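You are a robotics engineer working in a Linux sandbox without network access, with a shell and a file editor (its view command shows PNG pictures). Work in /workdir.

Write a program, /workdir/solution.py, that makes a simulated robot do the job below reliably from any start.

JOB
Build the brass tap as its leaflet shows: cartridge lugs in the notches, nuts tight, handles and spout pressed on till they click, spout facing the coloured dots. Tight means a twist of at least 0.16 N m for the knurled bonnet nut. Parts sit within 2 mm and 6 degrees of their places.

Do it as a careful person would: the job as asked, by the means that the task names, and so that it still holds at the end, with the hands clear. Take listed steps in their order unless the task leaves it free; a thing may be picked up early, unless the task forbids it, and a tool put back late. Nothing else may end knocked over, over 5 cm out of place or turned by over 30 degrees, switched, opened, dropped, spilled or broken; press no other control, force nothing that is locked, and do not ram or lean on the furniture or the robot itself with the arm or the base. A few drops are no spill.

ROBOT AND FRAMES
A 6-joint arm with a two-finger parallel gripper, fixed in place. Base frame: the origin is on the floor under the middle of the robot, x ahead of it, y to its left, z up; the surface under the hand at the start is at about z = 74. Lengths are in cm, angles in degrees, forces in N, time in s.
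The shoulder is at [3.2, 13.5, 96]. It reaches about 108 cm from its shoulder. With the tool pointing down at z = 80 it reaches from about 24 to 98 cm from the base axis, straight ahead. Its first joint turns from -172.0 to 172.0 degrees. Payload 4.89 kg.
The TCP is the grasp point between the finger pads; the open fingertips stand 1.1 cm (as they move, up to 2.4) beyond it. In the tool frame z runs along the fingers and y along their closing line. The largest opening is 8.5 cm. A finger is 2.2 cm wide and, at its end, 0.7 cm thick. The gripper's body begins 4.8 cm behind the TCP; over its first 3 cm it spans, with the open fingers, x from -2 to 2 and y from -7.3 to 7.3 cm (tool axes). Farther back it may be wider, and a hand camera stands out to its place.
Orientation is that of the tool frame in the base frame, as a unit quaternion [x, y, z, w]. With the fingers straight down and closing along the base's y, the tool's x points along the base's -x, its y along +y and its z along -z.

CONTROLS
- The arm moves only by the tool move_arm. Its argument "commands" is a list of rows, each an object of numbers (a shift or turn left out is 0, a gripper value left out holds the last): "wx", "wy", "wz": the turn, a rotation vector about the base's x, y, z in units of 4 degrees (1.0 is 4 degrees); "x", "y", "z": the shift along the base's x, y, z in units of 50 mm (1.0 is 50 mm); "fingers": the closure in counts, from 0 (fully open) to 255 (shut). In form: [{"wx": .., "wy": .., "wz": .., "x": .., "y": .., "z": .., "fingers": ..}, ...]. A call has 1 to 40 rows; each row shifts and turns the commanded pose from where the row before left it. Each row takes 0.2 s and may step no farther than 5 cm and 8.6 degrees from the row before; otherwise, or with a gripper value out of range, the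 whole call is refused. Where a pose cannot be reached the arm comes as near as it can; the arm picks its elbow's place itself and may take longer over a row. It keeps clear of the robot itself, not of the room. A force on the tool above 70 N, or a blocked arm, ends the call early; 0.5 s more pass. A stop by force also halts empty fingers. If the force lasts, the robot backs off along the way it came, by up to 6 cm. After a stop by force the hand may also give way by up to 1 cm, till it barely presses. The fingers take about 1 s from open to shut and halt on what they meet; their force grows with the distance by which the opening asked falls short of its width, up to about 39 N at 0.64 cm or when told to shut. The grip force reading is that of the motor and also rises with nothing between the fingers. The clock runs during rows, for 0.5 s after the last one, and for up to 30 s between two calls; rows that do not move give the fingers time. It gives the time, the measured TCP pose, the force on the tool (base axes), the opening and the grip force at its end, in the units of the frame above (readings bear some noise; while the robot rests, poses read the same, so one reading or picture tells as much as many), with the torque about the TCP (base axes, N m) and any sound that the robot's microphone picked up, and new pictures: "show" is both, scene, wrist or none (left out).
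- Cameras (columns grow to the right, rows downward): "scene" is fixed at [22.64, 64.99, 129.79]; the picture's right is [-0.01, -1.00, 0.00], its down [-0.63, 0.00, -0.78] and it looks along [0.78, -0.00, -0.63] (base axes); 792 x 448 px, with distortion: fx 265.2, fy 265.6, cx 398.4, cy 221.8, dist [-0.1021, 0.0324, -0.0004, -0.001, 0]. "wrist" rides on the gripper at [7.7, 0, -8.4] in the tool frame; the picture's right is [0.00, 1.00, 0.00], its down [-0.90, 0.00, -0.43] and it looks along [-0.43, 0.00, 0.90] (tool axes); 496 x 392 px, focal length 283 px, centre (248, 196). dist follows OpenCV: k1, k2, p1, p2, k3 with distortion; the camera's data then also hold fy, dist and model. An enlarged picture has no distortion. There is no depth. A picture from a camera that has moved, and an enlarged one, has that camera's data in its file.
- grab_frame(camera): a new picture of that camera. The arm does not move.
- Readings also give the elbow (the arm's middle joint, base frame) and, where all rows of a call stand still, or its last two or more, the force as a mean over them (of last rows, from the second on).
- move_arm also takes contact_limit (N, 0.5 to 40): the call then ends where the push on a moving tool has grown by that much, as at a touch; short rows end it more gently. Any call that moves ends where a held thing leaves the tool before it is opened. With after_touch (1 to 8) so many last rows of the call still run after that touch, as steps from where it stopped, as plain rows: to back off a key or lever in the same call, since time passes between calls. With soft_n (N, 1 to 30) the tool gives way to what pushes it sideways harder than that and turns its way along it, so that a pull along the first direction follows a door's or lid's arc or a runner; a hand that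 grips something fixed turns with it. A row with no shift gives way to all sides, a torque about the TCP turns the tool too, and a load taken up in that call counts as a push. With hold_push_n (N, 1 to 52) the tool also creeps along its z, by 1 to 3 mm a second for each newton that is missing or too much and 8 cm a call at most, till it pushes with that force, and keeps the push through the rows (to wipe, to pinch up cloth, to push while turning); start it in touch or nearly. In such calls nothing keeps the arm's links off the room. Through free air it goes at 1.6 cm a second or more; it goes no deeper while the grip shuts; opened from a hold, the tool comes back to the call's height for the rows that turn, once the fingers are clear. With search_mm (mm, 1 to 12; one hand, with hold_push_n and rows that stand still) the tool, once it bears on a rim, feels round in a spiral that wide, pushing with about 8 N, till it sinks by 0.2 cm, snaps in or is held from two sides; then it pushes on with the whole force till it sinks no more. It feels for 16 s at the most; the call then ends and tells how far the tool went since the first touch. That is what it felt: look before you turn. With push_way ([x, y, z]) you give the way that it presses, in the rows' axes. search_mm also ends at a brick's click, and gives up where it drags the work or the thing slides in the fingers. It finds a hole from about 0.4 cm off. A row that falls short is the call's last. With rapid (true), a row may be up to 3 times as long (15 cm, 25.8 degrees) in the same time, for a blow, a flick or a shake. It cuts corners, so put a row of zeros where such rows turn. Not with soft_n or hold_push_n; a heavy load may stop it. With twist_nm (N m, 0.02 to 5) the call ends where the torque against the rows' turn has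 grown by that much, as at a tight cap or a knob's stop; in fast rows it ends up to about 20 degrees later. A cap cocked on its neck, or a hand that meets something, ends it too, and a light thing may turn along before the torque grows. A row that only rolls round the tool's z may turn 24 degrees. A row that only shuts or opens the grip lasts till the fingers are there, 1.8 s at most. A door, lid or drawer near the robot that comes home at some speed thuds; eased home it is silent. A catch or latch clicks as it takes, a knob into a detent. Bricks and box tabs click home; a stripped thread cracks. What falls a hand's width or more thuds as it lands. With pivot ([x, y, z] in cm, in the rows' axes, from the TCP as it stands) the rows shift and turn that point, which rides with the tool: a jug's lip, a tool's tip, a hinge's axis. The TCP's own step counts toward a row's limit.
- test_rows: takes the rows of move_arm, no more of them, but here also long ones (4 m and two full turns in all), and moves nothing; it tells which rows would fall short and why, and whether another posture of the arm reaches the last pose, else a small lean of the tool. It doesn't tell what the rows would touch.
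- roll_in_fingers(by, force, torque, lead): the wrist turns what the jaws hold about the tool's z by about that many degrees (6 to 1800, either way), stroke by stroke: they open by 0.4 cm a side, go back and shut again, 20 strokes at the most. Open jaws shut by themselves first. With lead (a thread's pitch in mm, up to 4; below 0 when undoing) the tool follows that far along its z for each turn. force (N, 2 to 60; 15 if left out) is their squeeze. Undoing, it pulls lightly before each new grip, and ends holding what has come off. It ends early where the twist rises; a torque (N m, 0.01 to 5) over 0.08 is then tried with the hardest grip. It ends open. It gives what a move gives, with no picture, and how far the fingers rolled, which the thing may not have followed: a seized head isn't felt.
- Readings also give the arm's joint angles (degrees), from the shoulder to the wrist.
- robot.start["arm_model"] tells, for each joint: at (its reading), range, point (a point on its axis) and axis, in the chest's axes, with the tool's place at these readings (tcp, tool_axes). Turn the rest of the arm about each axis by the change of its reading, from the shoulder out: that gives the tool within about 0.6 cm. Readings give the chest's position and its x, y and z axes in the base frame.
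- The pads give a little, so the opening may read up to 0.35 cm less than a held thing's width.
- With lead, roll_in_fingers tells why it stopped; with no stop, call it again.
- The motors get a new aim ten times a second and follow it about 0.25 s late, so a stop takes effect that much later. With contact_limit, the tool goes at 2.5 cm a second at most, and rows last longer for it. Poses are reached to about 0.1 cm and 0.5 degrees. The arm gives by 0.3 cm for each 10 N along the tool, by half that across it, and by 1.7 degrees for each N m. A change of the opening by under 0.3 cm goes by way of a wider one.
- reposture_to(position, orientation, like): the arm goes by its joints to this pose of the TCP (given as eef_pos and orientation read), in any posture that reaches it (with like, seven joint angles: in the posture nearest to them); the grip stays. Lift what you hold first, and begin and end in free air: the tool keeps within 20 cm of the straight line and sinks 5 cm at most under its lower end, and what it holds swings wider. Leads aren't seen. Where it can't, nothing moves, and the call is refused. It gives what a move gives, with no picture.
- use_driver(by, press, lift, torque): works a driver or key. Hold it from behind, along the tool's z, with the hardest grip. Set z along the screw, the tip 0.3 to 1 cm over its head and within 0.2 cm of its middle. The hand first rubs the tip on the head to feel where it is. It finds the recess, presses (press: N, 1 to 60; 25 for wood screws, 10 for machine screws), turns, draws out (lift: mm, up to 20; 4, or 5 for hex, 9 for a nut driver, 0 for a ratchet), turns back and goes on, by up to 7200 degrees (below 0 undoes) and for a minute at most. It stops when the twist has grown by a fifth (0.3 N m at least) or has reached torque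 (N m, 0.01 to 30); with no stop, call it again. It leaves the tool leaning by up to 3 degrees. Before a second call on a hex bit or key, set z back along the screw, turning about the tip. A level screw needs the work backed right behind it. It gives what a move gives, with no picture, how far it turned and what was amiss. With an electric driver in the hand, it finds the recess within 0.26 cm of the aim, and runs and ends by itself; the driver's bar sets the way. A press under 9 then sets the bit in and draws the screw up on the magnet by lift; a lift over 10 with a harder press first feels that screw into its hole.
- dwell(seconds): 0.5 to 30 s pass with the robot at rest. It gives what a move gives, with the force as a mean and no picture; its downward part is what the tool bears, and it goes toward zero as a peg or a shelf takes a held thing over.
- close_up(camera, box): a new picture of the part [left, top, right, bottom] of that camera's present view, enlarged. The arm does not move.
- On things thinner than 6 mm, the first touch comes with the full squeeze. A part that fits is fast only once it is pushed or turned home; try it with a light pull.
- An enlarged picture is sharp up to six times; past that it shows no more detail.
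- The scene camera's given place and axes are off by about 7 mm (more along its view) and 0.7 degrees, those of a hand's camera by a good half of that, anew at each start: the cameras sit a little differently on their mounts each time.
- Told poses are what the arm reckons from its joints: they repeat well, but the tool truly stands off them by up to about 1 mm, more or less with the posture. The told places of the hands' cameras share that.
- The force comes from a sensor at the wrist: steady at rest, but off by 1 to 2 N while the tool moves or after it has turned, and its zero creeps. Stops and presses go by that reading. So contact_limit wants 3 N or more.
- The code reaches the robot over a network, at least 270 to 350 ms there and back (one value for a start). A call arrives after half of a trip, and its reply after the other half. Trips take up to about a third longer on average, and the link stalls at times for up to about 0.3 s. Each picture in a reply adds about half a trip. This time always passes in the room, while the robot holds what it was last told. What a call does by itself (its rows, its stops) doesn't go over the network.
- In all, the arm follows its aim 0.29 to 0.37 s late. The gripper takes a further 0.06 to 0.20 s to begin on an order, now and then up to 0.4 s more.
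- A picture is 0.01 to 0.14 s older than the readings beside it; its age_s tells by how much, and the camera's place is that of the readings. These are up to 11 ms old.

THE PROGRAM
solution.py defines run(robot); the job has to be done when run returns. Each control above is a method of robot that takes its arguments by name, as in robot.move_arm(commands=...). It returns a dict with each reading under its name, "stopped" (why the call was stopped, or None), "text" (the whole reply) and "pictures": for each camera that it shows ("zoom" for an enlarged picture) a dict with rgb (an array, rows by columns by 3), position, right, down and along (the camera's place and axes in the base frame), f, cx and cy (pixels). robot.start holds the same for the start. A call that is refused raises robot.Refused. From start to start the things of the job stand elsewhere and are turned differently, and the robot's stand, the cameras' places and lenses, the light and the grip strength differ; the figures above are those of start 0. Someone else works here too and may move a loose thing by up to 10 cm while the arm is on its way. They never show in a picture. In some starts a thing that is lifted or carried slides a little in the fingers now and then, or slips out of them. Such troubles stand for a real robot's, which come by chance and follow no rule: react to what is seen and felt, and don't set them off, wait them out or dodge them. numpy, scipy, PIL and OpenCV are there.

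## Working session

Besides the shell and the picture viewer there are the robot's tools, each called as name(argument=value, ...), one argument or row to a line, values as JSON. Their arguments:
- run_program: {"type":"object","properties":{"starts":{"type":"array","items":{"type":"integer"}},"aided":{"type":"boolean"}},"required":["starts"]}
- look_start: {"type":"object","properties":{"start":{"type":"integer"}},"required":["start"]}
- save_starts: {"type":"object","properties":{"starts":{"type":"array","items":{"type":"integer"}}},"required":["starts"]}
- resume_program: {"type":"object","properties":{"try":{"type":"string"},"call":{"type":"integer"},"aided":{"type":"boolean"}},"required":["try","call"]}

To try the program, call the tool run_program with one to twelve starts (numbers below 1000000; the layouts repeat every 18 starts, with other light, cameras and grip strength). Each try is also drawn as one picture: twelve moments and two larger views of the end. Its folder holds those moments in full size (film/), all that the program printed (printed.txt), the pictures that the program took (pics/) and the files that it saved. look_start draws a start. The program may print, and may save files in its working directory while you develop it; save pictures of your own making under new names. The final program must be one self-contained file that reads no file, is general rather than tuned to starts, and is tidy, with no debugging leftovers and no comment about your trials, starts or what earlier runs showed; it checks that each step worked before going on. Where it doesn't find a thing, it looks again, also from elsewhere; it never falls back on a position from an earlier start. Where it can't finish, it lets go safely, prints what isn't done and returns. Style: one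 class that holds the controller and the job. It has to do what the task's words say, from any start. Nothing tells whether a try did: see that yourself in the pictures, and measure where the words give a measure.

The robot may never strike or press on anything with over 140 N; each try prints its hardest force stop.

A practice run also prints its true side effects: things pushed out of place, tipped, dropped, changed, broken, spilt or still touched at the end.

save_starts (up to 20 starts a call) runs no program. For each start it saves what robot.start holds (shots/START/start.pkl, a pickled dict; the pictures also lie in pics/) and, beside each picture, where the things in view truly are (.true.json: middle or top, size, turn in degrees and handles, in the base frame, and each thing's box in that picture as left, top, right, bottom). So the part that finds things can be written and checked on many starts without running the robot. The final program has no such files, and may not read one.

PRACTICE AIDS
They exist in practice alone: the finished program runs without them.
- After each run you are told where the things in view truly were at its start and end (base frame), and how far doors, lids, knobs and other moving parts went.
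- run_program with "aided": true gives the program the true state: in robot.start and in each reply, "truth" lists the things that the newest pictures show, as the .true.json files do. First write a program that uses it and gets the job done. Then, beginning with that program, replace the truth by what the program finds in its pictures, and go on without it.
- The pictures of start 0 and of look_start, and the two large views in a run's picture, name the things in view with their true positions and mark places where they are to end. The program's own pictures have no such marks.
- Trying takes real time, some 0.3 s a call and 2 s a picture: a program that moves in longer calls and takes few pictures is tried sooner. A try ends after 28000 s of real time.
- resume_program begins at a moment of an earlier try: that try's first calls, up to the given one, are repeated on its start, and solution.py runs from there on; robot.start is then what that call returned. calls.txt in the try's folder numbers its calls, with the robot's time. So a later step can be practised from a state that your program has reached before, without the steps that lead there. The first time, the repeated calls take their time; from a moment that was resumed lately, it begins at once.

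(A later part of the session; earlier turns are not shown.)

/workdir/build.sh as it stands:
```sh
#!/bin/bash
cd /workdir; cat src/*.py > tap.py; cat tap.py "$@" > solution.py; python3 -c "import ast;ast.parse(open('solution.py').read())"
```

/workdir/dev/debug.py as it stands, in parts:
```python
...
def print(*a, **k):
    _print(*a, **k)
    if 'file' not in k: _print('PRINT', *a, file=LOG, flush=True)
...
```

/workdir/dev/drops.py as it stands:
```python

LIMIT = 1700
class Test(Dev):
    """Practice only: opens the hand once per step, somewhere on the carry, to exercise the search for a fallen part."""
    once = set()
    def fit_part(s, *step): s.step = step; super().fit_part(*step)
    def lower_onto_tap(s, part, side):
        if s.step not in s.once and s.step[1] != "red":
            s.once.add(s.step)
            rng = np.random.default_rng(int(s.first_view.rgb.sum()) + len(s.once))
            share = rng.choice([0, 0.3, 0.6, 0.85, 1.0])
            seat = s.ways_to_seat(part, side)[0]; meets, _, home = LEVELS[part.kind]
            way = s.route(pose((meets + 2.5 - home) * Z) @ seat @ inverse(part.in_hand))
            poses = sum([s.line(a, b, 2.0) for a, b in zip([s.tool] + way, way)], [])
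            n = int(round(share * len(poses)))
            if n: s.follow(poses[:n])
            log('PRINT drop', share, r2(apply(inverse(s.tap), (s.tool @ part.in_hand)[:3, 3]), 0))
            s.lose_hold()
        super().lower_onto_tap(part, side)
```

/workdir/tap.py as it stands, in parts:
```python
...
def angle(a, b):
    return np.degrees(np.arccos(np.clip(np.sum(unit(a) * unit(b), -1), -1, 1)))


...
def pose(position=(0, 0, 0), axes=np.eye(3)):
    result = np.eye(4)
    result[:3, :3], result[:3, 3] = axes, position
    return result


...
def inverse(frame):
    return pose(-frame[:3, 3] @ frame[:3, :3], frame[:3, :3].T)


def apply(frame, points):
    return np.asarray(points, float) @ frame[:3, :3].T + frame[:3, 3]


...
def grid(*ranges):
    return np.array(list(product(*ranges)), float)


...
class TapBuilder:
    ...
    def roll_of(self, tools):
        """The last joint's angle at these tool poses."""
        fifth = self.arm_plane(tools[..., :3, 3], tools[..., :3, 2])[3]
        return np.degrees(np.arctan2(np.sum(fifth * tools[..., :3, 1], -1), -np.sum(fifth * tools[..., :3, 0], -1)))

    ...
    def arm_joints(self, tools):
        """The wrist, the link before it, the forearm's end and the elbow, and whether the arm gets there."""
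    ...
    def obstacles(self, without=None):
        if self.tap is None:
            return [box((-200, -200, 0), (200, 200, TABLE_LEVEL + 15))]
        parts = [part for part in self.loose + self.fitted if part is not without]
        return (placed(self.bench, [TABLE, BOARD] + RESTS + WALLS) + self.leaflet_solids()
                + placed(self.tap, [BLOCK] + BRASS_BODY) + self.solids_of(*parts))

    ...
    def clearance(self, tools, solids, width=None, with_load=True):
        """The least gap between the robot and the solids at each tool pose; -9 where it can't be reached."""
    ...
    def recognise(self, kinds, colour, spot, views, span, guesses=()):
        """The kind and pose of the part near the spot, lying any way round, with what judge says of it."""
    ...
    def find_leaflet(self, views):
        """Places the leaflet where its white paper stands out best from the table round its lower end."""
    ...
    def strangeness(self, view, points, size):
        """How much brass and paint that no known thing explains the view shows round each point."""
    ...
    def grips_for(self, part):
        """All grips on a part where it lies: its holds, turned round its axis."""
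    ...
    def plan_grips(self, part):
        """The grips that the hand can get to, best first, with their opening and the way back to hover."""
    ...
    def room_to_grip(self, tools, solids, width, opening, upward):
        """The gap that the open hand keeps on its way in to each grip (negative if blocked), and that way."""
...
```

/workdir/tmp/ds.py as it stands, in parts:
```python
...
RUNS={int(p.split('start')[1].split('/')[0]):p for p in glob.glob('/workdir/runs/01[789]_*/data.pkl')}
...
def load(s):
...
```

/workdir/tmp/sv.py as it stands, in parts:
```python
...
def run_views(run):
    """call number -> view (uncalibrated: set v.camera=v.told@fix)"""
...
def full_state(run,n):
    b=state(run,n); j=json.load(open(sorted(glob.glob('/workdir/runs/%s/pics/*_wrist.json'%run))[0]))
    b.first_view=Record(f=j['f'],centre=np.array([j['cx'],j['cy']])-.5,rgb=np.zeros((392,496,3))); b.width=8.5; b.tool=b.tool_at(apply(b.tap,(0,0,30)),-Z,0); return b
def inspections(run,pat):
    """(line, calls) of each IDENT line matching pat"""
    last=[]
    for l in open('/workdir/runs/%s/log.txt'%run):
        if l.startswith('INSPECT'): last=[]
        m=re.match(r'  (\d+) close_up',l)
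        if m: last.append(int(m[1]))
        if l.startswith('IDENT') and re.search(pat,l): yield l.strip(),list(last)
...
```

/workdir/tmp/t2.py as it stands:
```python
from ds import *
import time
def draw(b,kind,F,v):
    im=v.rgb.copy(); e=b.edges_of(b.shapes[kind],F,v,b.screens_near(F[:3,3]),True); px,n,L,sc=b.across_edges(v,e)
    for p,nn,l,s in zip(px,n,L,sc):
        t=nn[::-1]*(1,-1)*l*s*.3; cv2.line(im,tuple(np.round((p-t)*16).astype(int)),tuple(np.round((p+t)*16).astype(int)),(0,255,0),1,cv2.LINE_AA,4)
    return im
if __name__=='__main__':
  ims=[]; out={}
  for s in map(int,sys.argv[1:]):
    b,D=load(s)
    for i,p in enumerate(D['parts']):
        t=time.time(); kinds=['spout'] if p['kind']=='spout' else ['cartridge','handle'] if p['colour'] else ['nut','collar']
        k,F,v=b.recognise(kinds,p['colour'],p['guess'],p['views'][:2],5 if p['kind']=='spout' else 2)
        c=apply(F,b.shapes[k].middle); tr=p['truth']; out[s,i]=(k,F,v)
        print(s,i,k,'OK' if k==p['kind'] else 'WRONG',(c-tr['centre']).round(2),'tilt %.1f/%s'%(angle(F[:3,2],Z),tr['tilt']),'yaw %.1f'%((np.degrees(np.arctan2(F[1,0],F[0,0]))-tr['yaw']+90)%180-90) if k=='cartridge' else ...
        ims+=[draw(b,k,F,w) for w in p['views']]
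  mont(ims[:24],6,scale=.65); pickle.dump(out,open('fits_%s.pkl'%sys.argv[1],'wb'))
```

```bash
cd /workdir/tmp && export OMP_NUM_THREADS=1 OPENBLAS_NUM_THREADS=1 && cat > c10.py <<'EOF'
from ds import *
old={}; [old.update(pickle.load(open(f,'rb'))) for f in ('old_18.pkl','old_27.pkl')]
for s in sorted(RUNS):
    b,D=load(s); b.find_leaflet(D['survey'])
    for i,p in enumerate(D['parts']):
        if p['kind']!='spout': continue
        size=4.0
        ground = apply(b.bench, grid(np.arange(-30, 44, 0.4), np.arange(-58, 58, 0.4), (2.4,)))
        spot=ground[np.max([b.strangeness(v,ground,size) for v in D['survey']],0).argmax()]
        views=[]
        for v in p['views'][:2]:
            views.append(v)
            around = spot * (1, 1, 0) + grid(*[np.arange(-3, 3.1, 0.25) * size] * 2, b.tap[2, 3] + np.arange(1, 12, 0.5))
            strange = np.min([b.strangeness(view, around, size) for view in views], 0)
            spot = around[np.argmax(strange / (1 + (np.linalg.norm(around - spot, axis=1) / (5 * size)) ** 2))]
        k,F,v=b.recognise(['spout'],None,spot,views,5.0)
        mid=apply(old[s,i][1],b.shapes['spout'].middle)
        print(s,'guess-mid',(p['guess']-mid).round(1),'spot-mid',(spot-mid).round(1),np.round(v,2),'old',np.round(old[s,i][2],2),np.abs(F-old[s,i][1]).max().round(2))
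EOF
python3 c10.py
```

```text
18 guess-mid [-4.5  4.5 -0.1] spot-mid [ 1.4 -0.7 -2.2] [224.54   0.89   0.71] old [199.93   0.89   0.59] 0.02
19 guess-mid [ 0.6  5.7 -0.2] spot-mid [ 0.2 -0.6 -1.7] [237.79   0.9    0.74] old [198.92   0.9    0.54] 0.01
20 guess-mid [ 0.5  5.2 -0.1] spot-mid [ 1.1 -1.2 -1.7] [221.39   0.84   0.77] old [211.44   0.84   0.72] 0.0
21 guess-mid [-0.   5.6 -0. ] spot-mid [ 0.3 -0.3 -1.3] [252.13   0.91   0.8 ] old [233.44   0.91   0.7 ] 0.0
22 guess-mid [0.2 5.3 0.4] spot-mid [ 0.3 -1.6 -1.6] [249.32   0.9    0.8 ] old [218.89   0.9    0.64] 0.0
23 guess-mid [0.  5.7 0.1] spot-mid [ 1.  -0.6 -1.7] [243.39   0.9    0.77] old [207.91   0.9    0.59] 0.01
24 guess-mid [ 0.5  5.4 -0. ] spot-mid [-0.1 -1.6 -1.2] [231.15   0.86   0.74] old [207.23   0.86   0.62] 0.01
25 guess-mid [0.2 5.7 0.5] spot-mid [-0.2 -0.7 -1.7] [228.91   0.87   0.72] old [199.54   0.87   0.58] 0.0
26 guess-mid [ 0.4  5.5 -0.3] spot-mid [ 0.1 -1.3 -1.3] [243.45   0.91   0.75] old [219.45   0.91   0.63] 0.01
27 guess-mid [ 0.   5.9 -0.3] spot-mid [-0.3 -1.6 -0.7] [242.47   0.87   0.8 ] old [221.37   0.85   0.71] 0.1
28 guess-mid [0.2 5.7 0.7] spot-mid [-0.6 -1.2 -1.2] [212.38   0.87   0.64] old [189.34   0.87   0.53] 0.01
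29 guess-mid [0.2 5.3 0.3] spot-mid [-0.4 -0.6 -1.2] [252.64   0.92   0.79] old [225.41   0.92   0.66] 0.0
30 guess-mid [0.5 5.8 0.9] spot-mid [-0.6 -1.1 -1.6] [210.66   0.89   0.6 ] old [178.25   0.89   0.44] 0.0
31 guess-mid [1.2 5.5 0.3] spot-mid [ 0.4 -1.7 -1.7] [235.06   0.91   0.71] old [205.16   0.91   0.56] 0.0
32 guess-mid [ 0.6  5.3 -0.3] spot-mid [-0.3 -0.7 -2.2] [242.21   0.9    0.76] old [214.19   0.9    0.62] 0.01
33 guess-mid [0.3 5.5 0.2] spot-mid [ 0.5 -1.7 -2.2] [225.87   0.88   0.69] old [197.66   0.88   0.55] 0.0
34 guess-mid [0.3 5.7 0.2] spot-mid [-0.2 -0.7 -0.7] [225.37   0.9    0.67] old [203.62   0.9    0.56] 0.0
35 guess-mid [-3.8  4.   0.1] spot-mid [ 1.3 -0.  -2.2] [242.65   0.91   0.75] old [214.79   0.91   0.61] 0.0
```

```bash
cd /workdir/tmp && export OMP_NUM_THREADS=1 OPENBLAS_NUM_THREADS=1 && python3 - <<'EOF'
import pickle
for n in (18,27):
    old=pickle.load(open('old_%d.pkl'%n,'rb')); new=pickle.load(open('fits_%d.pkl'%n,'rb'))
    for k in new:
        if new[k][0]=='spout': new[k]=old[k]
    pickle.dump(new,open('fits_%d.pkl'%n,'wb'))
EOF
(python3 t9.py 18 19 20 21 22 23 24 25 26 > o1.txt & python3 t9.py 27 28 29 30 31 32 33 34 35 > o2.txt; wait); cat o1.txt o2.txt
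```

```text
18 | collar  lean0 tilt21 roll-21 open2.0 gap0.90  6s
19 5s
20 | cartridge STAGE lean15 tilt15 roll3 open2.0 gap2.60  | nut STAGE lean15 tilt15 roll-2 open2.0 gap1.21  | collar STAGE lean15 tilt1 roll-22 open2.0 gap1.20  5s
21 6s
22 | cartridge STAGE lean90 tilt15 roll-62 open0.8 gap0.77 noseat | nut  lean0 tilt20 roll-1 open2.0 gap1.05  | handle STAGE lean45 tilt46 roll39 open2.0 gap1.02  4s
23 6s
24 5s
25 | nut  lean0 tilt33 roll17 open2.0 gap0.84  5s
26 | handle STAGE lean130 tilt41 roll-75 open2.0 gap1.11 noseat 6s
27 6s
28 | cartridge STAGE lean30 tilt30 roll5 open2.0 gap2.32  | nut  lean0 tilt21 roll-7 open2.0 gap0.80  5s
29 | handle STAGE lean30 tilt30 roll1 open2.0 gap1.53  6s
30 | handle STAGE lean15 tilt10 roll1 open2.0 gap1.69  6s
31 | cartridge STAGE lean45 tilt45 roll21 open2.0 gap0.73  5s
32 | handle  lean0 tilt25 roll-5 open2.0 gap1.05  6s
33 | nut  lean0 tilt21 roll-2 open2.0 gap0.85  | nut  lean0 tilt23 roll-5 open2.0 gap1.11  5s
34 6s
35 | nut STAGE lean30 tilt21 roll-6 open2.0 gap0.84  6s
```

```bash
cd /workdir && ./build.sh dev/debug.py dev/drops.py
```

```text
(no output)
```

run_program(
  starts=[5,16,13,4],
  aided=true,
)

```text
start 5: the program ran to its end; ended at 988 s after 431 calls; force stops 0; side effects: none; picture: runs/029_start5/film.png
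truly, at the start (base frame, cm): red valve cartridge middle [86.1, 38.8, 76.8], turned -97.0 degrees; blue valve cartridge middle [81.7, 13.4, 78.0], turned -143.0 degrees; spout collar middle [77.7, -6.4, 76.2], turned -69.0 degrees; knurled bonnet nut middle [57.0, 34.9, 76.0], turned 100.0 degrees; red tap handle middle [63.3, 33.9, 76.7], turned -27.0 degrees; knurled bonnet nut middle [76.3, 19.3, 76.0], turned -112.0 degrees; blue tap handle middle [79.6, 42.4, 76.7], turned 33.0 degrees; brass spout middle [63.7, -15.4, 77.3], turned 100.0 degrees
truly, at the end (base frame, cm): red valve cartridge middle [74.7, 4.5, 78.0], turned 160.0 degrees; blue valve cartridge middle [61.9, 4.0, 83.9], turned 90.0 degrees; spout collar middle [77.7, -6.4, 76.2], turned -69.0 degrees; knurled bonnet nut middle [58.1, 5.6, 81.3], turned -132.0 degrees; red tap handle middle [63.3, 33.9, 76.7], turned -27.0 degrees; knurled bonnet nut middle [61.9, 19.0, 83.4], turned -113.0 degrees; blue tap handle middle [79.6, 42.4, 76.7], turned 33.0 degrees; brass spout middle [63.7, -15.4, 77.3], turned 99.0 degrees; tap body middle [61.9, 11.5, 79.7], turned -90.0 degrees
Setback: the cartridge left the fingers.
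Setback: the cartridge has shifted in the fingers.
Setback: the fingers met something on the way to the cartridge.
Setback: the nut left the fingers.
Stopped: the tap body is nowhere to be seen.
Not done: blue nut, red handle, blue handle, middle collar, middle spout

start 16: the program ran to its end; ended at 1037 s after 497 calls; force stops 0; side effects: none; picture: runs/029_start16/film.png
truly, at the start (base frame, cm): red valve cartridge middle [80.8, 33.1, 76.8], turned -31.0 degrees; blue valve cartridge middle [69.3, 18.7, 78.0], turned 22.0 degrees; spout collar middle [74.5, -15.3, 76.2], turned -102.0 degrees; knurled bonnet nut middle [60.3, 30.2, 76.0], turned 44.0 degrees; red tap handle middle [48.4, 28.0, 76.7], turned -81.0 degrees; knurled bonnet nut middle [58.8, 38.4, 76.0], turned -164.0 degrees; blue tap handle middle [70.8, 13.5, 76.7], turned 109.0 degrees; brass spout middle [58.7, -20.4, 77.3], turned 98.0 degrees; tap body middle [56.9, 6.5, 79.7], turned -90.0 degrees; grey parts board middle [62.9, 6.5, 75.2], turned -90.0 degrees
truly, at the end (base frame, cm): spout collar middle [57.0, 6.5, 82.1], turned -117.0 degrees; knurled bonnet nut middle [56.9, -1.0, 83.4], turned -14.0 degrees; red tap handle middle [56.9, 14.0, 86.0], turned -100.0 degrees; knurled bonnet nut middle [56.9, 14.0, 83.4], turned 166.0 degrees; blue tap handle middle [56.9, -1.0, 86.0], turned 80.0 degrees; brass spout middle [52.1, 6.5, 92.3], turned -89.0 degrees; tap body middle [56.9, 6.5, 79.7], turned -90.0 degrees
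Setback: the cartridge left the fingers.
Setback: the nut left the fingers.
Setback: the handle left the fingers.
Setback: the collar left the fingers.
Setback: the spout left the fingers.
The tap is built.

start 13: the program ran to its end; ended at 3087 s after 1564 calls; force stops 0; side effects: none; picture: runs/029_start13/film.png
truly, at the start (base frame, cm): red valve cartridge middle [45.1, 24.0, 75.0], turned -92.0 degrees; blue valve cartridge middle [65.4, 45.9, 78.0], turned 66.0 degrees; spout collar middle [67.9, 15.6, 76.2], turned 145.0 degrees; knurled bonnet nut middle [70.2, 33.9, 76.0], turned -12.0 degrees; red tap handle middle [53.7, 35.8, 76.7], turned -10.0 degrees; knurled bonnet nut middle [53.1, 43.8, 76.0], turned -38.0 degrees; blue tap handle middle [80.1, 41.6, 75.5], turned 164.0 degrees; brass spout middle [58.7, -15.5, 77.3], turned 98.0 degrees; tap body middle [56.9, 11.5, 79.7], turned -90.0 degrees; grey parts board middle [62.9, 11.5, 75.2], turned -90.0 degrees; tap leaflet middle [89.9, 13.0, 87.3], turned -88.0 degrees
truly, at the end (base frame, cm): spout collar middle [56.9, 11.5, 82.1], turned 125.0 degrees; knurled bonnet nut middle [56.9, 4.0, 83.4], turned 155.0 degrees; red tap handle middle [56.9, 19.0, 86.0], turned -34.0 degrees; knurled bonnet nut middle [57.0, 7.4, 81.9], turned 67.0 degrees; blue tap handle middle [56.9, 4.0, 86.0], turned 118.0 degrees; brass spout middle [52.1, 11.4, 92.3], turned -89.0 degrees; tap body middle [56.9, 11.5, 79.7], turned -90.0 degrees
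Setback: the cartridge left the fingers.
Setback: the fingers did not close on the nut as planned.
Setback: the nut left the fingers.
Setback: the nut left the fingers.
Setback: there is no clear way to the nut.
Setback: there is no clear way to the nut.
Setback: there is no clear way to the nut.
Setback: there is no clear way to the nut.
Setback: there is no clear way to the nut.
Setback: there is no clear way to the nut.
Setback: there is no clear way to the nut.
Setback: there is no clear way to the nut.
Setback: the handle left the fingers.
Setback: the handle left the fingers.
Setback: the collar left the fingers.
Setback: the collar does not go down to its place.
Setback: the collar does not go down to its place.
Setback: the spout left the fingers.
The tap is built.

start 4: the program ran to its end; ended at 3711 s after 1626 calls; force stops 0; side effects: none; picture: runs/029_start4/film.png
truly, at the start (base frame, cm): red valve cartridge middle [79.7, 18.7, 78.0], turned 145.0 degrees; blue valve cartridge middle [81.9, 58.2, 75.0], turned -177.0 degrees; spout collar middle [80.2, 6.8, 76.2], turned 137.0 degrees; knurled bonnet nut middle [51.1, 23.4, 75.4], turned -110.0 degrees; red tap handle middle [73.4, 15.0, 76.7], turned 31.0 degrees; knurled bonnet nut middle [71.6, 33.2, 76.0], turned -120.0 degrees; blue tap handle middle [49.6, 37.3, 75.8], turned -101.0 degrees; brass spout middle [63.7, -10.5, 77.3], turned 100.0 degrees
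truly, at the end (base frame, cm): spout collar middle [62.0, 16.5, 82.1], turned 90.0 degrees; knurled bonnet nut middle [61.9, 9.0, 83.4], turned 92.0 degrees; red tap handle middle [62.0, 24.0, 86.0], turned 45.0 degrees; knurled bonnet nut middle [61.9, 24.0, 83.4], turned -74.0 degrees; blue tap handle middle [61.9, 9.0, 86.0], turned -25.0 degrees; brass spout middle [57.2, 16.6, 92.3], turned -90.0 degrees; tap body middle [61.9, 16.5, 79.7], turned -90.0 degrees
Setback: the cartridge left the fingers.
Setback: the nut left the fingers.
Setback: no grip on the nut suits its place.
Setback: no grip on the nut suits its place.
Setback: the handle left the fingers.
Setback: the collar left the fingers.
Setback: the spout left the fingers.
Setback: the spout is no longer where it was seen.
Setback: the spout is no longer where it was seen.
The tap is built.
```

```bash
cd /workdir && python3 tmp/sum.py 029
```

```text
029_start13 1564 calls; seat worst 0.12 cm 0.7 deg edge 0.85: sur |cartr put |cartb <drop 0.3 [7.0, 25.0, 12.0]> THUD@128 <the cartridge left the fingers.> |cartb sur s |nutr <the fingers did not close on the nut as planned.> |nutr sur THUD@235 <the nut left the fingers.> |nutr loo loo sur |nutb <drop 0.85 [0.0, -4.0, 15.0]> THUD@340 <the nut left the fingers.> |nutb loo <there is no clear way to the nut.> |nutb sur sur sur sur loo <there is no clear way to the nut.> |nutb sur sur sur sur loo <there is no clear way to the nut.> |nutb sur sur sur sur loo <there is no clear way to the nut.> |nutb sur sur sur sur loo <there is no clear way to the nut.> |nutb sur sur sur sur loo <there is no clear way to the nut.> |nutb sur id? sur sur sur loo <there is no clear way to the nut.> |nutb sur id? id? sur sur sur loo <there is no clear way to the nut.> |nutb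 sur sur sur sur loo |handr s |handb <drop 1.0 [0.0, -7.0, 15.0]> <the handle left the fingers.> |handb loo <the handle left the fingers.> |handb loo |collm <drop 0.6 [7.0, 3.0, 13.0]> <the collar left the fingers.> |collm sur put put s s s <the collar does not go down to its place.> put |collm s s s <the collar does not go down to its place.> put |collm s |spoum <drop 0.6 [4.0, -7.0, 17.0]> THUD@1499 <the spout left the fingers.> |spoum loo sur yaw0.4 <The tap is built.>
029_start16 497 calls; seat worst 0.14 cm 0.8 deg edge 0.85: sur |cartr |cartb <drop 0.85 [2.0, -5.0, 12.0]> <the cartridge left the fingers.> |cartb loo |nutr s |nutb <drop 1.0 [-0.0, -7.0, 15.0]> <the nut left the fingers.> |nutb loo |handr |handb <drop 1.0 [0.0, -7.0, 15.0]> <the handle left the fingers.> |handb loo |collm <drop 0.0 [18.0, -22.0, 8.0]> <the collar left the fingers.> |collm sur |spoum <drop 0.0 [6.0, -16.0, 10.0]> <the spout left the fingers.> |spoum loo sur s yaw1.1 <The tap is built.>
029_start4 1626 calls; seat worst 0.11 cm 0.7 deg edge 0.83: sur |cartr |cartb put put <drop 0.3 [-1.0, 21.0, 15.0]> THUD@164 <the cartridge left the fingers.> |cartb sur s |nutr |nutb <drop 0.0 [-11.0, 7.0, 9.0]> <the nut left the fingers.> |nutb sur put put put put <no grip on the nut suits its place.> |nutb put put put put <no grip on the nut suits its place.> |nutb put |handr |handb put <drop 1.0 [-0.0, -8.0, 15.0]> <the handle left the fingers.> |handb loo POP@687 |collm <drop 1.0 [0.0, -0.0, 13.0]> <the collar left the fingers.> |collm loo |spoum <drop 0.85 [2.0, -2.0, 13.0]> <the spout left the fingers.> |spoum loo sur id? id? id? id? id? id? id? id? id? id? sur id? <the spout is no longer where it was seen.> |spoum sur id? id? id? id? id? id? id? id? id? id? id? id? id? id? id? sur id? id? id?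 id? id? id? id? id? id? id? id? id? id? id? sur <the spout is no longer where it was seen.> |spoum sur id? id? id? id? id? id? id? id? id? id? id? id? id? id? sur id? id? id? id? id? id? id? id? id? id? id? id? id? id? id? sur id? id? id? id? id? id? id? id? id? id? id? id? id? id? sur put yaw-0.1 <The tap is built.>
029_start5 431 calls; seat worst 0.08 cm 0.6 deg edge 0.89: sur |cartr |cartb <drop 0.85 [4.0, -6.0, 12.0]> <the cartridge left the fingers.> |cartb loo HAND? HAND? <the cartridge has shifted in the fingers.> HAND? put |cartb <the fingers met something on the way to the cartridge.> |cartb sur put put s |nutr |nutb <drop 0.85 [-1.0, -2.0, 15.0]> <the nut left the fingers.> <Stopped: the tap body is nowhere to be seen.> <Not done: blue nut, red handle, blue handle, middle collar, middle spout>
```

View /workdir/runs/029_start5/film.png

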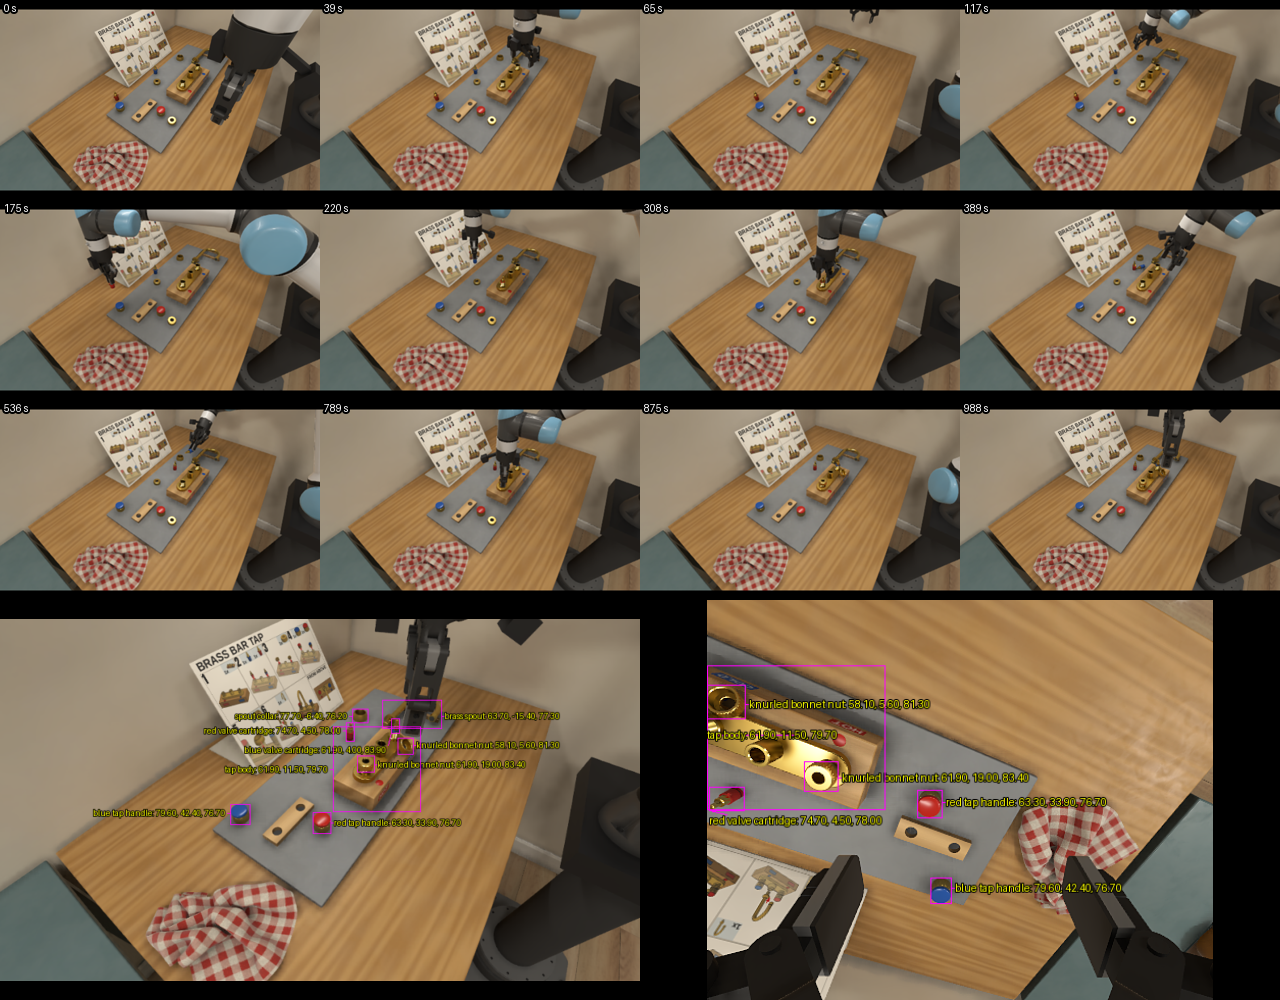

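View /workdir/runs/029_start13/film.png

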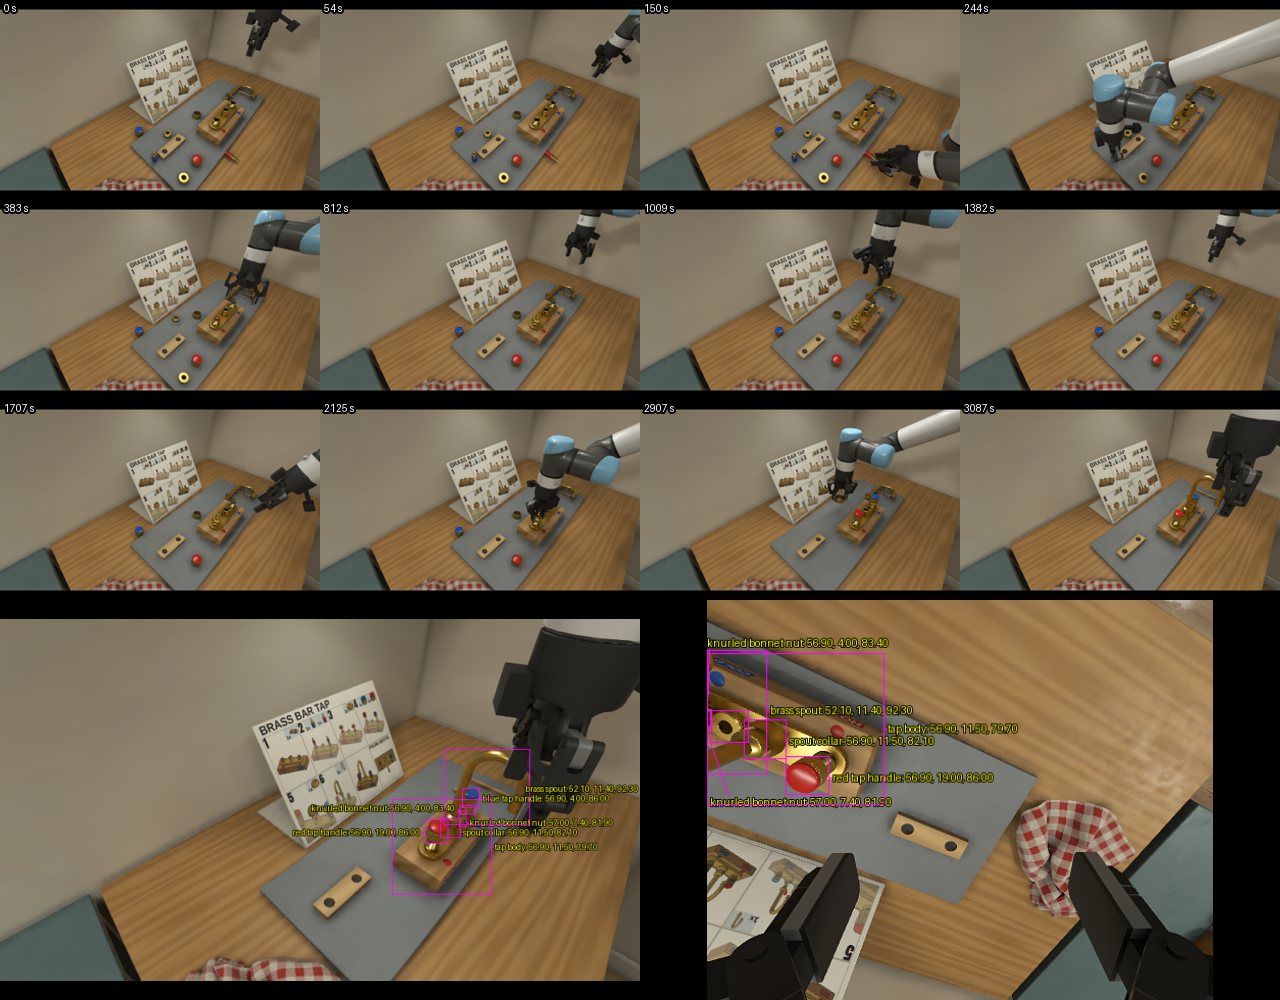

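```bash
cd /workdir; grep -v '^  ' runs/029_start5/log.txt | sed -n '/drop 0.85 \[4/,/PUT_DOWN/p' | cut -c1-170; echo ------; grep -v '^  ' runs/029_start13/log.txt | sed -n '/drop 0.85/,/no clear way/p' | cut -c1-170; echo -----; grep -v '^  ' runs/029_start4/log.txt | sed -n '/drop 0.0 \[-11/,/FIT_PART handle/p' | cut -c1-170 | grep -v '^INSPECT\|^STATE\|^LET_GO'
```

```text
PRINT drop 0.85 [4.0, -6.0, 12.0]
PRINT Setback: the cartridge left the fingers.
RECOVER
CALIBRATE
FIT_PART cartridge blue
STATE 137
LOOK_ON_TAP cartridge blue
ADD cartridge blue [0.0, 7.5, 7.0] 0.0
PICK_UP cartridge
HAND cartridge False [13.0, 0.96, -0.16] shift [0.0, 0.0, 0.0] turn [0.0, 0.0, 0.0] vs truth ([-0.06, 0.02, 0.01], 0, -91.0, -90.6)
LOWER_ONTO_TAP cartridge blue
HAND cartridge False [12.62, 0.94, -0.15] shift [0.0, 0.0, 0.0] turn [0.0, 0.0, 0.0] vs truth ([-0.06, 0.14, 0.02], 1, 90.0, 90.5)
PRINT Setback: the cartridge has shifted in the fingers.
RECOVER
HAND cartridge False [11.81, 0.92, -0.19] shift [0.0, 0.0, 0.0] turn [0.0, 0.0, 0.0] vs truth ([-0.03, 0.14, -0.05], 1, 90.0, 90.5)
PUT_DOWN cartridge
------
PRINT drop 0.85 [0.0, -4.0, 15.0]
PRINT Setback: the nut left the fingers.
RECOVER
CALIBRATE
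FIT_PART nut blue
STATE 366
LOOK_ON_TAP nut blue
ADD nut None [-0.1, 7.6, 8.5] 0.0
PICK_UP nut
PRINT Setback: there is no clear way to the nut.
-----
PRINT drop 0.0 [-11.0, 7.0, 9.0]
PRINT Setback: the nut left the fingers.
RECOVER
CALIBRATE
FIT_PART nut blue
SURVEY [array([-10.86381233,   6.87237588])]
IDENT [-7.4, 6.9, 2.5] 2 ('nut', None, 178.7)
IDENT [-7.4, 6.9, 2.5] 3 ('nut', None, 176.1)
ADD nut None [-7.5, 6.9, 2.8] 176.0
PICK_UP nut
HAND nut True [15.97, 0.79, 0.73] shift [-0.1, 0.0, -0.03] turn [-0.0, 2.7, 0.7] vs truth ([-0.08, 0.07, 0.02], 180, -72.0, 179.5)
PUT_DOWN nut
ADD nut None [-3.6, 21.7, 3.0] 90.0
IDENT [-3.2, 21.1, 3.0] 2 ('nut', None, 89.8)
IDENT [-3.2, 21.1, 3.0] 3 ('nut', None, 89.8)
ADD nut None [-3.6, 21.7, 3.0] 90.0
PICK_UP nut
HAND nut True [26.61, 0.84, 0.84] shift [0.08, 0.0, 0.01] turn [-0.0, 1.3, 0.3] vs truth ([-0.1, 0.04, -0.01], 90, 30.0, 109.1)
PUT_DOWN nut
ADD nut None [-3.4, 21.7, 3.0] 90.0
IDENT [-3.3, 21.0, 3.0] 2 ('nut', None, 91.8)
IDENT [-3.3, 21.0, 3.0] 3 ('nut', None, 92.8)
ADD nut None [-3.6, 21.8, 3.0] 93.0
PICK_UP nut
HAND nut True [24.93, 0.82, 0.8] shift [-0.02, 0.0, 0.06] turn [0.0, -1.6, 0.3] vs truth ([-0.04, 0.01, -0.03], 90, 30.0, 136.5)
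PUT_DOWN nut
ADD nut None [-3.6, 21.7, 2.9] 90.0
IDENT [-3.2, 21.0, 3.0] 2 ('nut', None, 91.5)
IDENT [-3.2, 21.0, 3.0] 3 ('nut', None, 91.4)
ADD nut None [-3.6, 21.7, 3.0] 91.0
PICK_UP nut
HAND nut True [25.63, 0.83, 0.81] shift [-0.01, -0.01, 0.05] turn [-0.0, -0.2, -0.5] vs truth ([-0.05, 0.02, -0.03], 90, 30.0, 139.9)
PUT_DOWN nut
ADD nut None [-3.5, 21.7, 3.0] 90.0
IDENT [-2.5, 21.3, 3.5] 2 ('nut', None, 90.3)
IDENT [-2.5, 21.3, 3.5] 3 ('nut', None, 90.3)
ADD nut None [-3.0, 22.0, 2.9] 90.0
PRINT Setback: no grip on the nut suits its place.
RECOVER
CALIBRATE
FIT_PART nut blue
PICK_UP nut
HAND nut True [25.79, 0.82, 0.82] shift [-0.02, -0.01, -0.0] turn [0.0, 1.0, -0.2] vs truth ([-0.07, 0.04, -0.08], 90, 30.0, 123.5)
PUT_DOWN nut
ADD nut None [-3.3, 21.7, 2.9] 90.0
IDENT [-2.7, 20.7, 2.5] 2 ('nut', None, 89.0)
IDENT [-2.7, 20.7, 2.5] 3 ('nut', None, 90.6)
ADD nut None [-3.5, 21.6, 2.9] 91.0
PICK_UP nut
HAND nut True [26.16, 0.83, 0.84] shift [0.01, -0.0, 0.04] turn [-0.0, 0.3, 0.0] vs truth ([-0.09, 0.06, 0.01], 90, 29.0, 111.7)
PUT_DOWN nut
ADD nut None [-3.4, 21.8, 3.0] 90.0
IDENT [-2.4, 21.4, 3.0] 2 ('nut', None, 89.7)
IDENT [-2.4, 21.4, 3.0] 3 ('nut', None, 90.5)
ADD nut None [-2.9, 22.1, 2.9] 90.0
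PICK_UP nut
HAND nut True [25.32, 0.81, 0.84] shift [-0.03, -0.01, -0.05] turn [0.0, 1.1, -0.1] vs truth ([-0.09, 0.01, -0.09], 90, 30.0, 111.6)
PUT_DOWN nut
ADD nut None [-1.4, 21.7, 2.8] 90.0
IDENT [-1.3, 20.7, 3.0] 2 ('nut', None, 90.2)
IDENT [-1.3, 20.7, 3.0] 3 ('nut', None, 90.6)
ADD nut None [-1.6, 21.6, 2.9] 91.0
PICK_UP nut
HAND nut True [22.96, 0.81, 0.75] shift [0.06, 0.0, 0.03] turn [-0.0, -0.7, -0.2] vs truth ([-0.02, 0.02, 0.02], 90, 30.0, 107.6)
PUT_DOWN nut
ADD nut None [-0.7, 20.4, 3.0] 90.0
IDENT [-1.4, 20.8, 3.0] 2 ('nut', None, 91.3)
IDENT [-1.4, 20.8, 3.0] 3 ('nut', None, 90.3)
ADD nut None [-1.1, 20.1, 2.9] 90.0
PRINT Setback: no grip on the nut suits its place.
RECOVER
CALIBRATE
FIT_PART nut blue
PICK_UP nut
HAND nut True [14.4, 0.87, 0.64] shift [0.06, -0.02, -0.03] turn [0.0, 1.9, -0.2] vs truth ([-0.06, 0.04, -0.01], 90, -150.0, -66.8)
PUT_DOWN nut
ADD nut None [-3.0, 23.1, 1.2] 0.0
IDENT [-3.0, 23.1, 2.0] 2 ('nut', None, 0.0)
IDENT [-3.0, 23.1, 2.0] 3 ('nut', None, 0.0)
ADD nut None [-3.1, 23.0, 1.2] 0.0
PICK_UP nut
HAND nut True [24.04, 0.83, 0.73] shift [0.01, -0.02, 0.02] turn [-0.1, 0.1, -0.0] vs truth ([-0.05, 0.01, 0.0], 0, 64.0, -71.5)
LOWER_ONTO_TAP nut blue
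HAND nut True [24.94, 0.85, 0.74] shift [-0.0, -0.01, 0.01] turn [0.2, 0.2, -0.0] vs truth ([0.0, 0.05, -0.03], 0, 90.0, -45.2)
LEVEL 9.0 off [-0.0, -7.5]
SCREW_DOWN nut
ADD nut None [-0.0, -7.5, 9.0] 0.0
CHECK_SEAT nut
SEAT nut [-0.05, 0.0, 0.03] tilt 0.4 yaw -0.0 2 [45.99, 0.83, 0.91] (92.0, 0, 82.6)
FIT_PART handle red
```

```bash
cd /workdir && grep -v '^  ' runs/029_start4/log.txt | sed -n '/drop 0.85 \[2/,$p' | cut -c1-150 | grep -v '^INSPECT\|^STATE\|^LET_GO' | grep -v ' 2 None' | awk '/3 None/{n++; if(n>6) next} {print}' | head -70; ls runs/029_start4/*.jpg | tail -12
```

```text
PRINT drop 0.85 [2.0, -2.0, 13.0]
PRINT Setback: the spout left the fingers.
RECOVER
CALIBRATE
FIT_PART spout middle
LOOK_ON_TAP spout middle
SURVEY [array([-3.91281699, -6.92425388])]
IDENT [6.4, -16.9, 2.5] 2 ('nut', None, 100.4)
IDENT [6.4, -16.9, 2.5] 3 None
IDENT [7.5, -15.2, 2.5] 2 ('nut', None, 92.9)
IDENT [7.5, -15.2, 2.5] 3 None
IDENT [9.4, -12.5, 2.5] 2 ('nut', None, 91.0)
IDENT [9.4, -12.5, 2.5] 3 ('nut', None, 90.9)
ADD nut None [11.4, -10.9, 2.8] 91.0
IDENT [3.3, -19.5, 2.5] 3 None
IDENT [7.3, -15.8, 2.5] 2 ('nut', None, 90.9)
IDENT [7.3, -15.8, 2.5] 3 ('nut', None, 90.9)
ADD nut None [7.5, -16.5, 2.9] 91.0
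IDENT [-0.6, -18.4, 4.5] 3 None
IDENT [3.9, -19.3, 2.5] 3 None
IDENT [1.6, -19.2, 2.0] 3 None
IDENT [9.0, -13.2, 2.5] 2 ('nut', None, 91.3)
SURVEY [(2, -26), (2, 0), (2, 28), (15, 30), (15, 3), (15, -24)]
IDENT [1.3, -14.6, 5.0] 2 ('spout', None, 89.5)
ADD spout None [14.7, -5.2, 3.0] 89.0
PICK_UP spout
PRINT Setback: the spout is no longer where it was seen.
RECOVER
CALIBRATE
FIT_PART spout middle
SURVEY [array([  1.08602897, -15.7240031 ])]
IDENT [2.3, -16.4, 3.0] 2 ('spout', None, 92.4)
SURVEY [(2, -26), (2, 0), (2, 28), (15, 30), (15, 3), (15, -24)]
SURVEY [(-14, -24), (-14, 0), (-14, 24), (-6, 47), (16, 47), (28, 34), (28, -34), (6, -46)]
IDENT [1.5, -15.2, 5.0] 2 ('spout', None, 92.8)
IDENT [1.5, -15.2, 5.0] 3 ('spout', None, 95.4)
ADD spout None [14.6, -5.1, 3.1] 95.0
PICK_UP spout
PRINT Setback: the spout is no longer where it was seen.
RECOVER
CALIBRATE
FIT_PART spout middle
SURVEY [array([  1.69094923, -16.59964051])]
SURVEY [(2, -26), (2, 0), (2, 28), (15, 30), (15, 3), (15, -24)]
SURVEY [(-14, -24), (-14, 0), (-14, 24), (-6, 47), (16, 47), (28, 34), (28, -34), (6, -46)]
IDENT [2.5, -19.4, 2.0] 2 ('nut', None, 124.4)
SURVEY [(2, -26), (2, 0), (2, 28), (15, 30), (15, 3), (15, -24)]
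IDENT [0.6, -14.2, 4.0] 2 ('spout', None, 92.2)
IDENT [0.6, -14.2, 4.0] 3 ('spout', None, 93.0)
ADD spout None [14.7, -5.1, 2.9] 93.0
PICK_UP spout
HAND spout True [38.64, 0.91, 0.73] shift [-0.02, -0.0, -0.08] turn [-0.5, 0.5, 0.1] vs truth ([-3.6, -4.4, -0.26], 93, 139.0, -33.9)
PUT_DOWN spout
ADD spout None [17.4, -7.6, 2.6] 90.0
IDENT [14.3, -25.9, 2.5] 2 ('spout', None, 92.3)
IDENT [14.3, -25.9, 2.5] 3 ('spout', None, 91.6)
ADD spout None [17.5, -7.6, 2.8] 92.0
PICK_UP spout
HAND spout True [34.95, 0.93, 0.85] shift [0.04, 0.0, -0.07] turn [-0.0, 0.4, 0.0] vs truth ([1.04, -5.48, -0.27], 92, 80.0, 13.4)
LOWER_ONTO_TAP spout middle
HAND spout True [30.63, 0.82, 0.85] shift [0.02, -0.0, -0.06] turn [0.0, 0.3, -0.1] vs truth ([-0.37, 0.0, 5.67], 1, -90.0, -0.4)
LEVEL 7.33 off [-0.05, -0.07]
ADD spout None [-0.0, -0.1, 7.3] 0.0
CHECK_SEAT spout
SEAT spout [-0.01, -0.0, -0.3] tilt 0.3 yaw -0.1 2 [143.23, 0.84, 0.67] (-90.0, 0, 81.5)
CHECK_SEAT handle
SEAT handle [-0.07, 0.0, -0.11] tilt 0.7 yaw 14.9 2 [62.03, 0.94, 0.84] (45.0, 0, 84.4)
CHECK_SEAT handle
SEAT handle [-0.01, 0.01, -0.09] tilt 0.1 yaw -75.1 2 [59.84, 0.85, 0.79] (-25.0, 0, 84.4)
LEAVE
runs/029_start4/v603_hand_handle.jpg
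runs/029_start4/v613_seat_handle.jpg
runs/029_start4/v623_hand_handle.jpg
runs/029_start4/v646_hand_handle.jpg
runs/029_start4/v690_hand_handle.jpg
runs/029_start4/v692_hand_handle.jpg
runs/029_start4/v702_seat_handle.jpg
runs/029_start4/v713_hand_collar.jpg
runs/029_start4/v757_hand_collar.jpg
runs/029_start4/v759_hand_collar.jpg
runs/029_start4/v769_seat_collar.jpg
runs/029_start4/v782_hand_spout.jpg
```

```bash
cd /workdir && export OMP_NUM_THREADS=1 OPENBLAS_NUM_THREADS=1 && grep -n 'STATE\|PICK_UP nut' runs/029_start4/log.txt | sed -n 1,30p | tr '\n' ' ' && cat > tmp/c11.py <<'EOF'
import sys; sys.path.insert(0,'/workdir/tmp')
from sv import *
st=pickle.load(open('/workdir/runs/029_start4/states.pkl','rb')); print(list(st))
for n in list(st)[5:7]:
    b=full_state('029_start4',n)
    for p in b.loose: print(n,p.kind,apply(inverse(b.tap),p.pose[:3,3]).round(1),p.pose[:3,2].round(2))
    p=[p for p in b.loose if p.kind=='nut']
    if not p: continue
    p=p[0]
    grips=b.grips_for(p); tools=p.pose@np.linalg.inv([g.in_hand for g in grips]); tilts=angle(tools[:,:3,2],-Z)
    lean=np.array([round(float(angle(g.in_hand[:3,2],-Z))) for g in grips]); ok=b.arm_joints(tools)[4]
    for L in sorted(set(lean)):
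        i=np.flatnonzero((lean==L)&(tilts<63))
        if not len(i): continue
        j=i[ok[i]]
        gaps=[b.room_to_grip(tools[j],b.obstacles(without=p),grips[j[0]].width,grips[j[0]].width+s,u)[0].max().round(2) for s in (2,.8) for u in (0,1)] if len(j) else None
        print(L,len(i),len(j),gaps,b.clearance(tools[j],b.obstacles(without=p),grips[j[0]].width).max().round(2) if len(j) else None, min([grips[k].cost for k in i]), np.round(b.roll_of(tools[i])[:6]))
    for (g,o,back),_ in zip(b.plan_grips(p),range(4)): print('plan',angle(g.in_hand[:3,2],-Z),g.cost,o)
EOF
python3 tmp/c11.py; python3 - <<'EOF'
import sys; sys.path.insert(0,'/workdir/tmp')
from sv import *
V=run_views('029_start4'); ls=list(inspections('029_start4','spout'))
ims=[]
for l,c in ls[1:]:
    print(l,c)
last=[]
ns=[]
for l in open('/workdir/runs/029_start4/log.txt'):
    m=re.match(r'  (\d+) close_up',l)
    if m: last=int(m[1])
    if 'no longer where' in l: ns.append(last)
ns=ls[1][1]+[ns[0]]+ls[4][1]+[ns[1]]+[min(n for n in V if n>800)]
print(ns)
ims=[cv2.resize(cv2.imread(V[n][0]),None,fx=.7,fy=.7,interpolation=cv2.INTER_AREA) for n in ns]
while len(ims)%4: ims.append(ims[0]*0)
cv2.imwrite('/workdir/tmp/m.jpg',np.vstack([np.hstack(ims[i:i+4]) for i in range(0,len(ims),4)]))
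EOF
```

```text
111:STATE 80 146:STATE 102 261:STATE 192 309:STATE 223 310:PICK_UP nut 348:STATE 251 349:PICK_UP nut 395:STATE 290 409:PICK_UP nut 444:PICK_UP nut 476:PICK_UP nut 508:PICK_UP nut 570:STATE 419 571:PICK_UP nut 604:PICK_UP nut 636:PICK_UP nut 668:PICK_UP nut 730:STATE 538 731:PICK_UP nut 765:PICK_UP nut 802:STATE 590 836:STATE 613 913:STATE 674 954:STATE 702 1001:STATE 741 1042:STATE 769 1070:STATE 789 1276:STATE 940 1649:STATE 1212 [80, 102, 192, 223, 251, 290, 419, 538, 590, 613, 674, 702, 741, 769, 789, 940, 1212]
290 spout [  6.7 -15.9   3.1] [-0.01 -1.    0.01]
290 handle [11.5 -1.4  1.2] [-0. -0.  1.]
290 handle [-11.   20.6   1.8] [-0.99  0.13 -0.01]
290 collar [18.3 -9.5  1.2] [0. 0. 1.]
419 spout [  6.6 -16.    3.1] [-0.01 -1.    0.01]
419 handle [11.4 -1.5  1.1] [-0. -0.  1.]
419 handle [-10.8  20.6   1.8] [-0.99  0.13 -0.01]
419 collar [18.3 -9.7  1.1] [0. 0. 1.]
419 nut [-2.8 22.   2.9] [ 0.49 -0.87 -0.01]
30 30 30 [np.float64(-2.82), np.float64(-2.82), np.float64(-2.82), np.float64(-2.82)] -2.79 51.53589838486225 [-134. -142. -126. -134. -142. -126.]
45 42 42 [np.float64(-0.64), np.float64(-0.64), np.float64(-0.64), np.float64(-0.64)] -0.61 61.23044737829952 [-121. -125. -129. -130. -106. -111.]
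55 28 28 [np.float64(1.03), np.float64(1.24), np.float64(1.02), np.float64(1.24)] 0.69 85.54472238112415 [-114. -117. -118. -118. -103. -106.]
90 108 72 [np.float64(2.48), np.float64(2.48), np.float64(2.27), np.float64(2.27)] 1.57 118.0 [-97. -97. -97. -96. -95. -93.]
130 42 42 [np.float64(1.69), np.float64(1.72), np.float64(1.55), np.float64(1.56)] 0.88 139.50404830708717 [ 96.  98. 100. 101. 103. 103.]
140 56 56 [np.float64(1.67), np.float64(1.7), np.float64(1.56), np.float64(1.56)] 0.9 129.21847308771407 [ 99. 102. 105. 107. 109. 110.]
plan 90.00000000000001 118.0 5.66
plan 90.00000000000001 118.0 5.66
plan 90.00000000000001 118.0 5.66
plan 90.00000000000001 118.0 5.66
IDENT [1.3, -14.6, 5.0] 2 ('spout', None, 89.5) [901, 905]
IDENT [2.3, -16.4, 3.0] 2 ('spout', None, 92.4) [944, 946]
IDENT [1.5, -15.2, 5.0] 2 ('spout', None, 92.8) [1179, 1181]
IDENT [1.5, -15.2, 5.0] 3 ('spout', None, 95.4) [1179, 1181, 1183]
IDENT [0.6, -14.2, 4.0] 2 ('spout', None, 92.2) [1551, 1553]
IDENT [0.6, -14.2, 4.0] 3 ('spout', None, 93.0) [1551, 1553, 1555]
IDENT [14.3, -25.9, 2.5] 2 ('spout', None, 92.3) [1575, 1577]
IDENT [14.3, -25.9, 2.5] 3 ('spout', None, 91.6) [1575, 1577, 1579]
[901, 905, 914, 1179, 1181, 1183, 1186, 801]
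```

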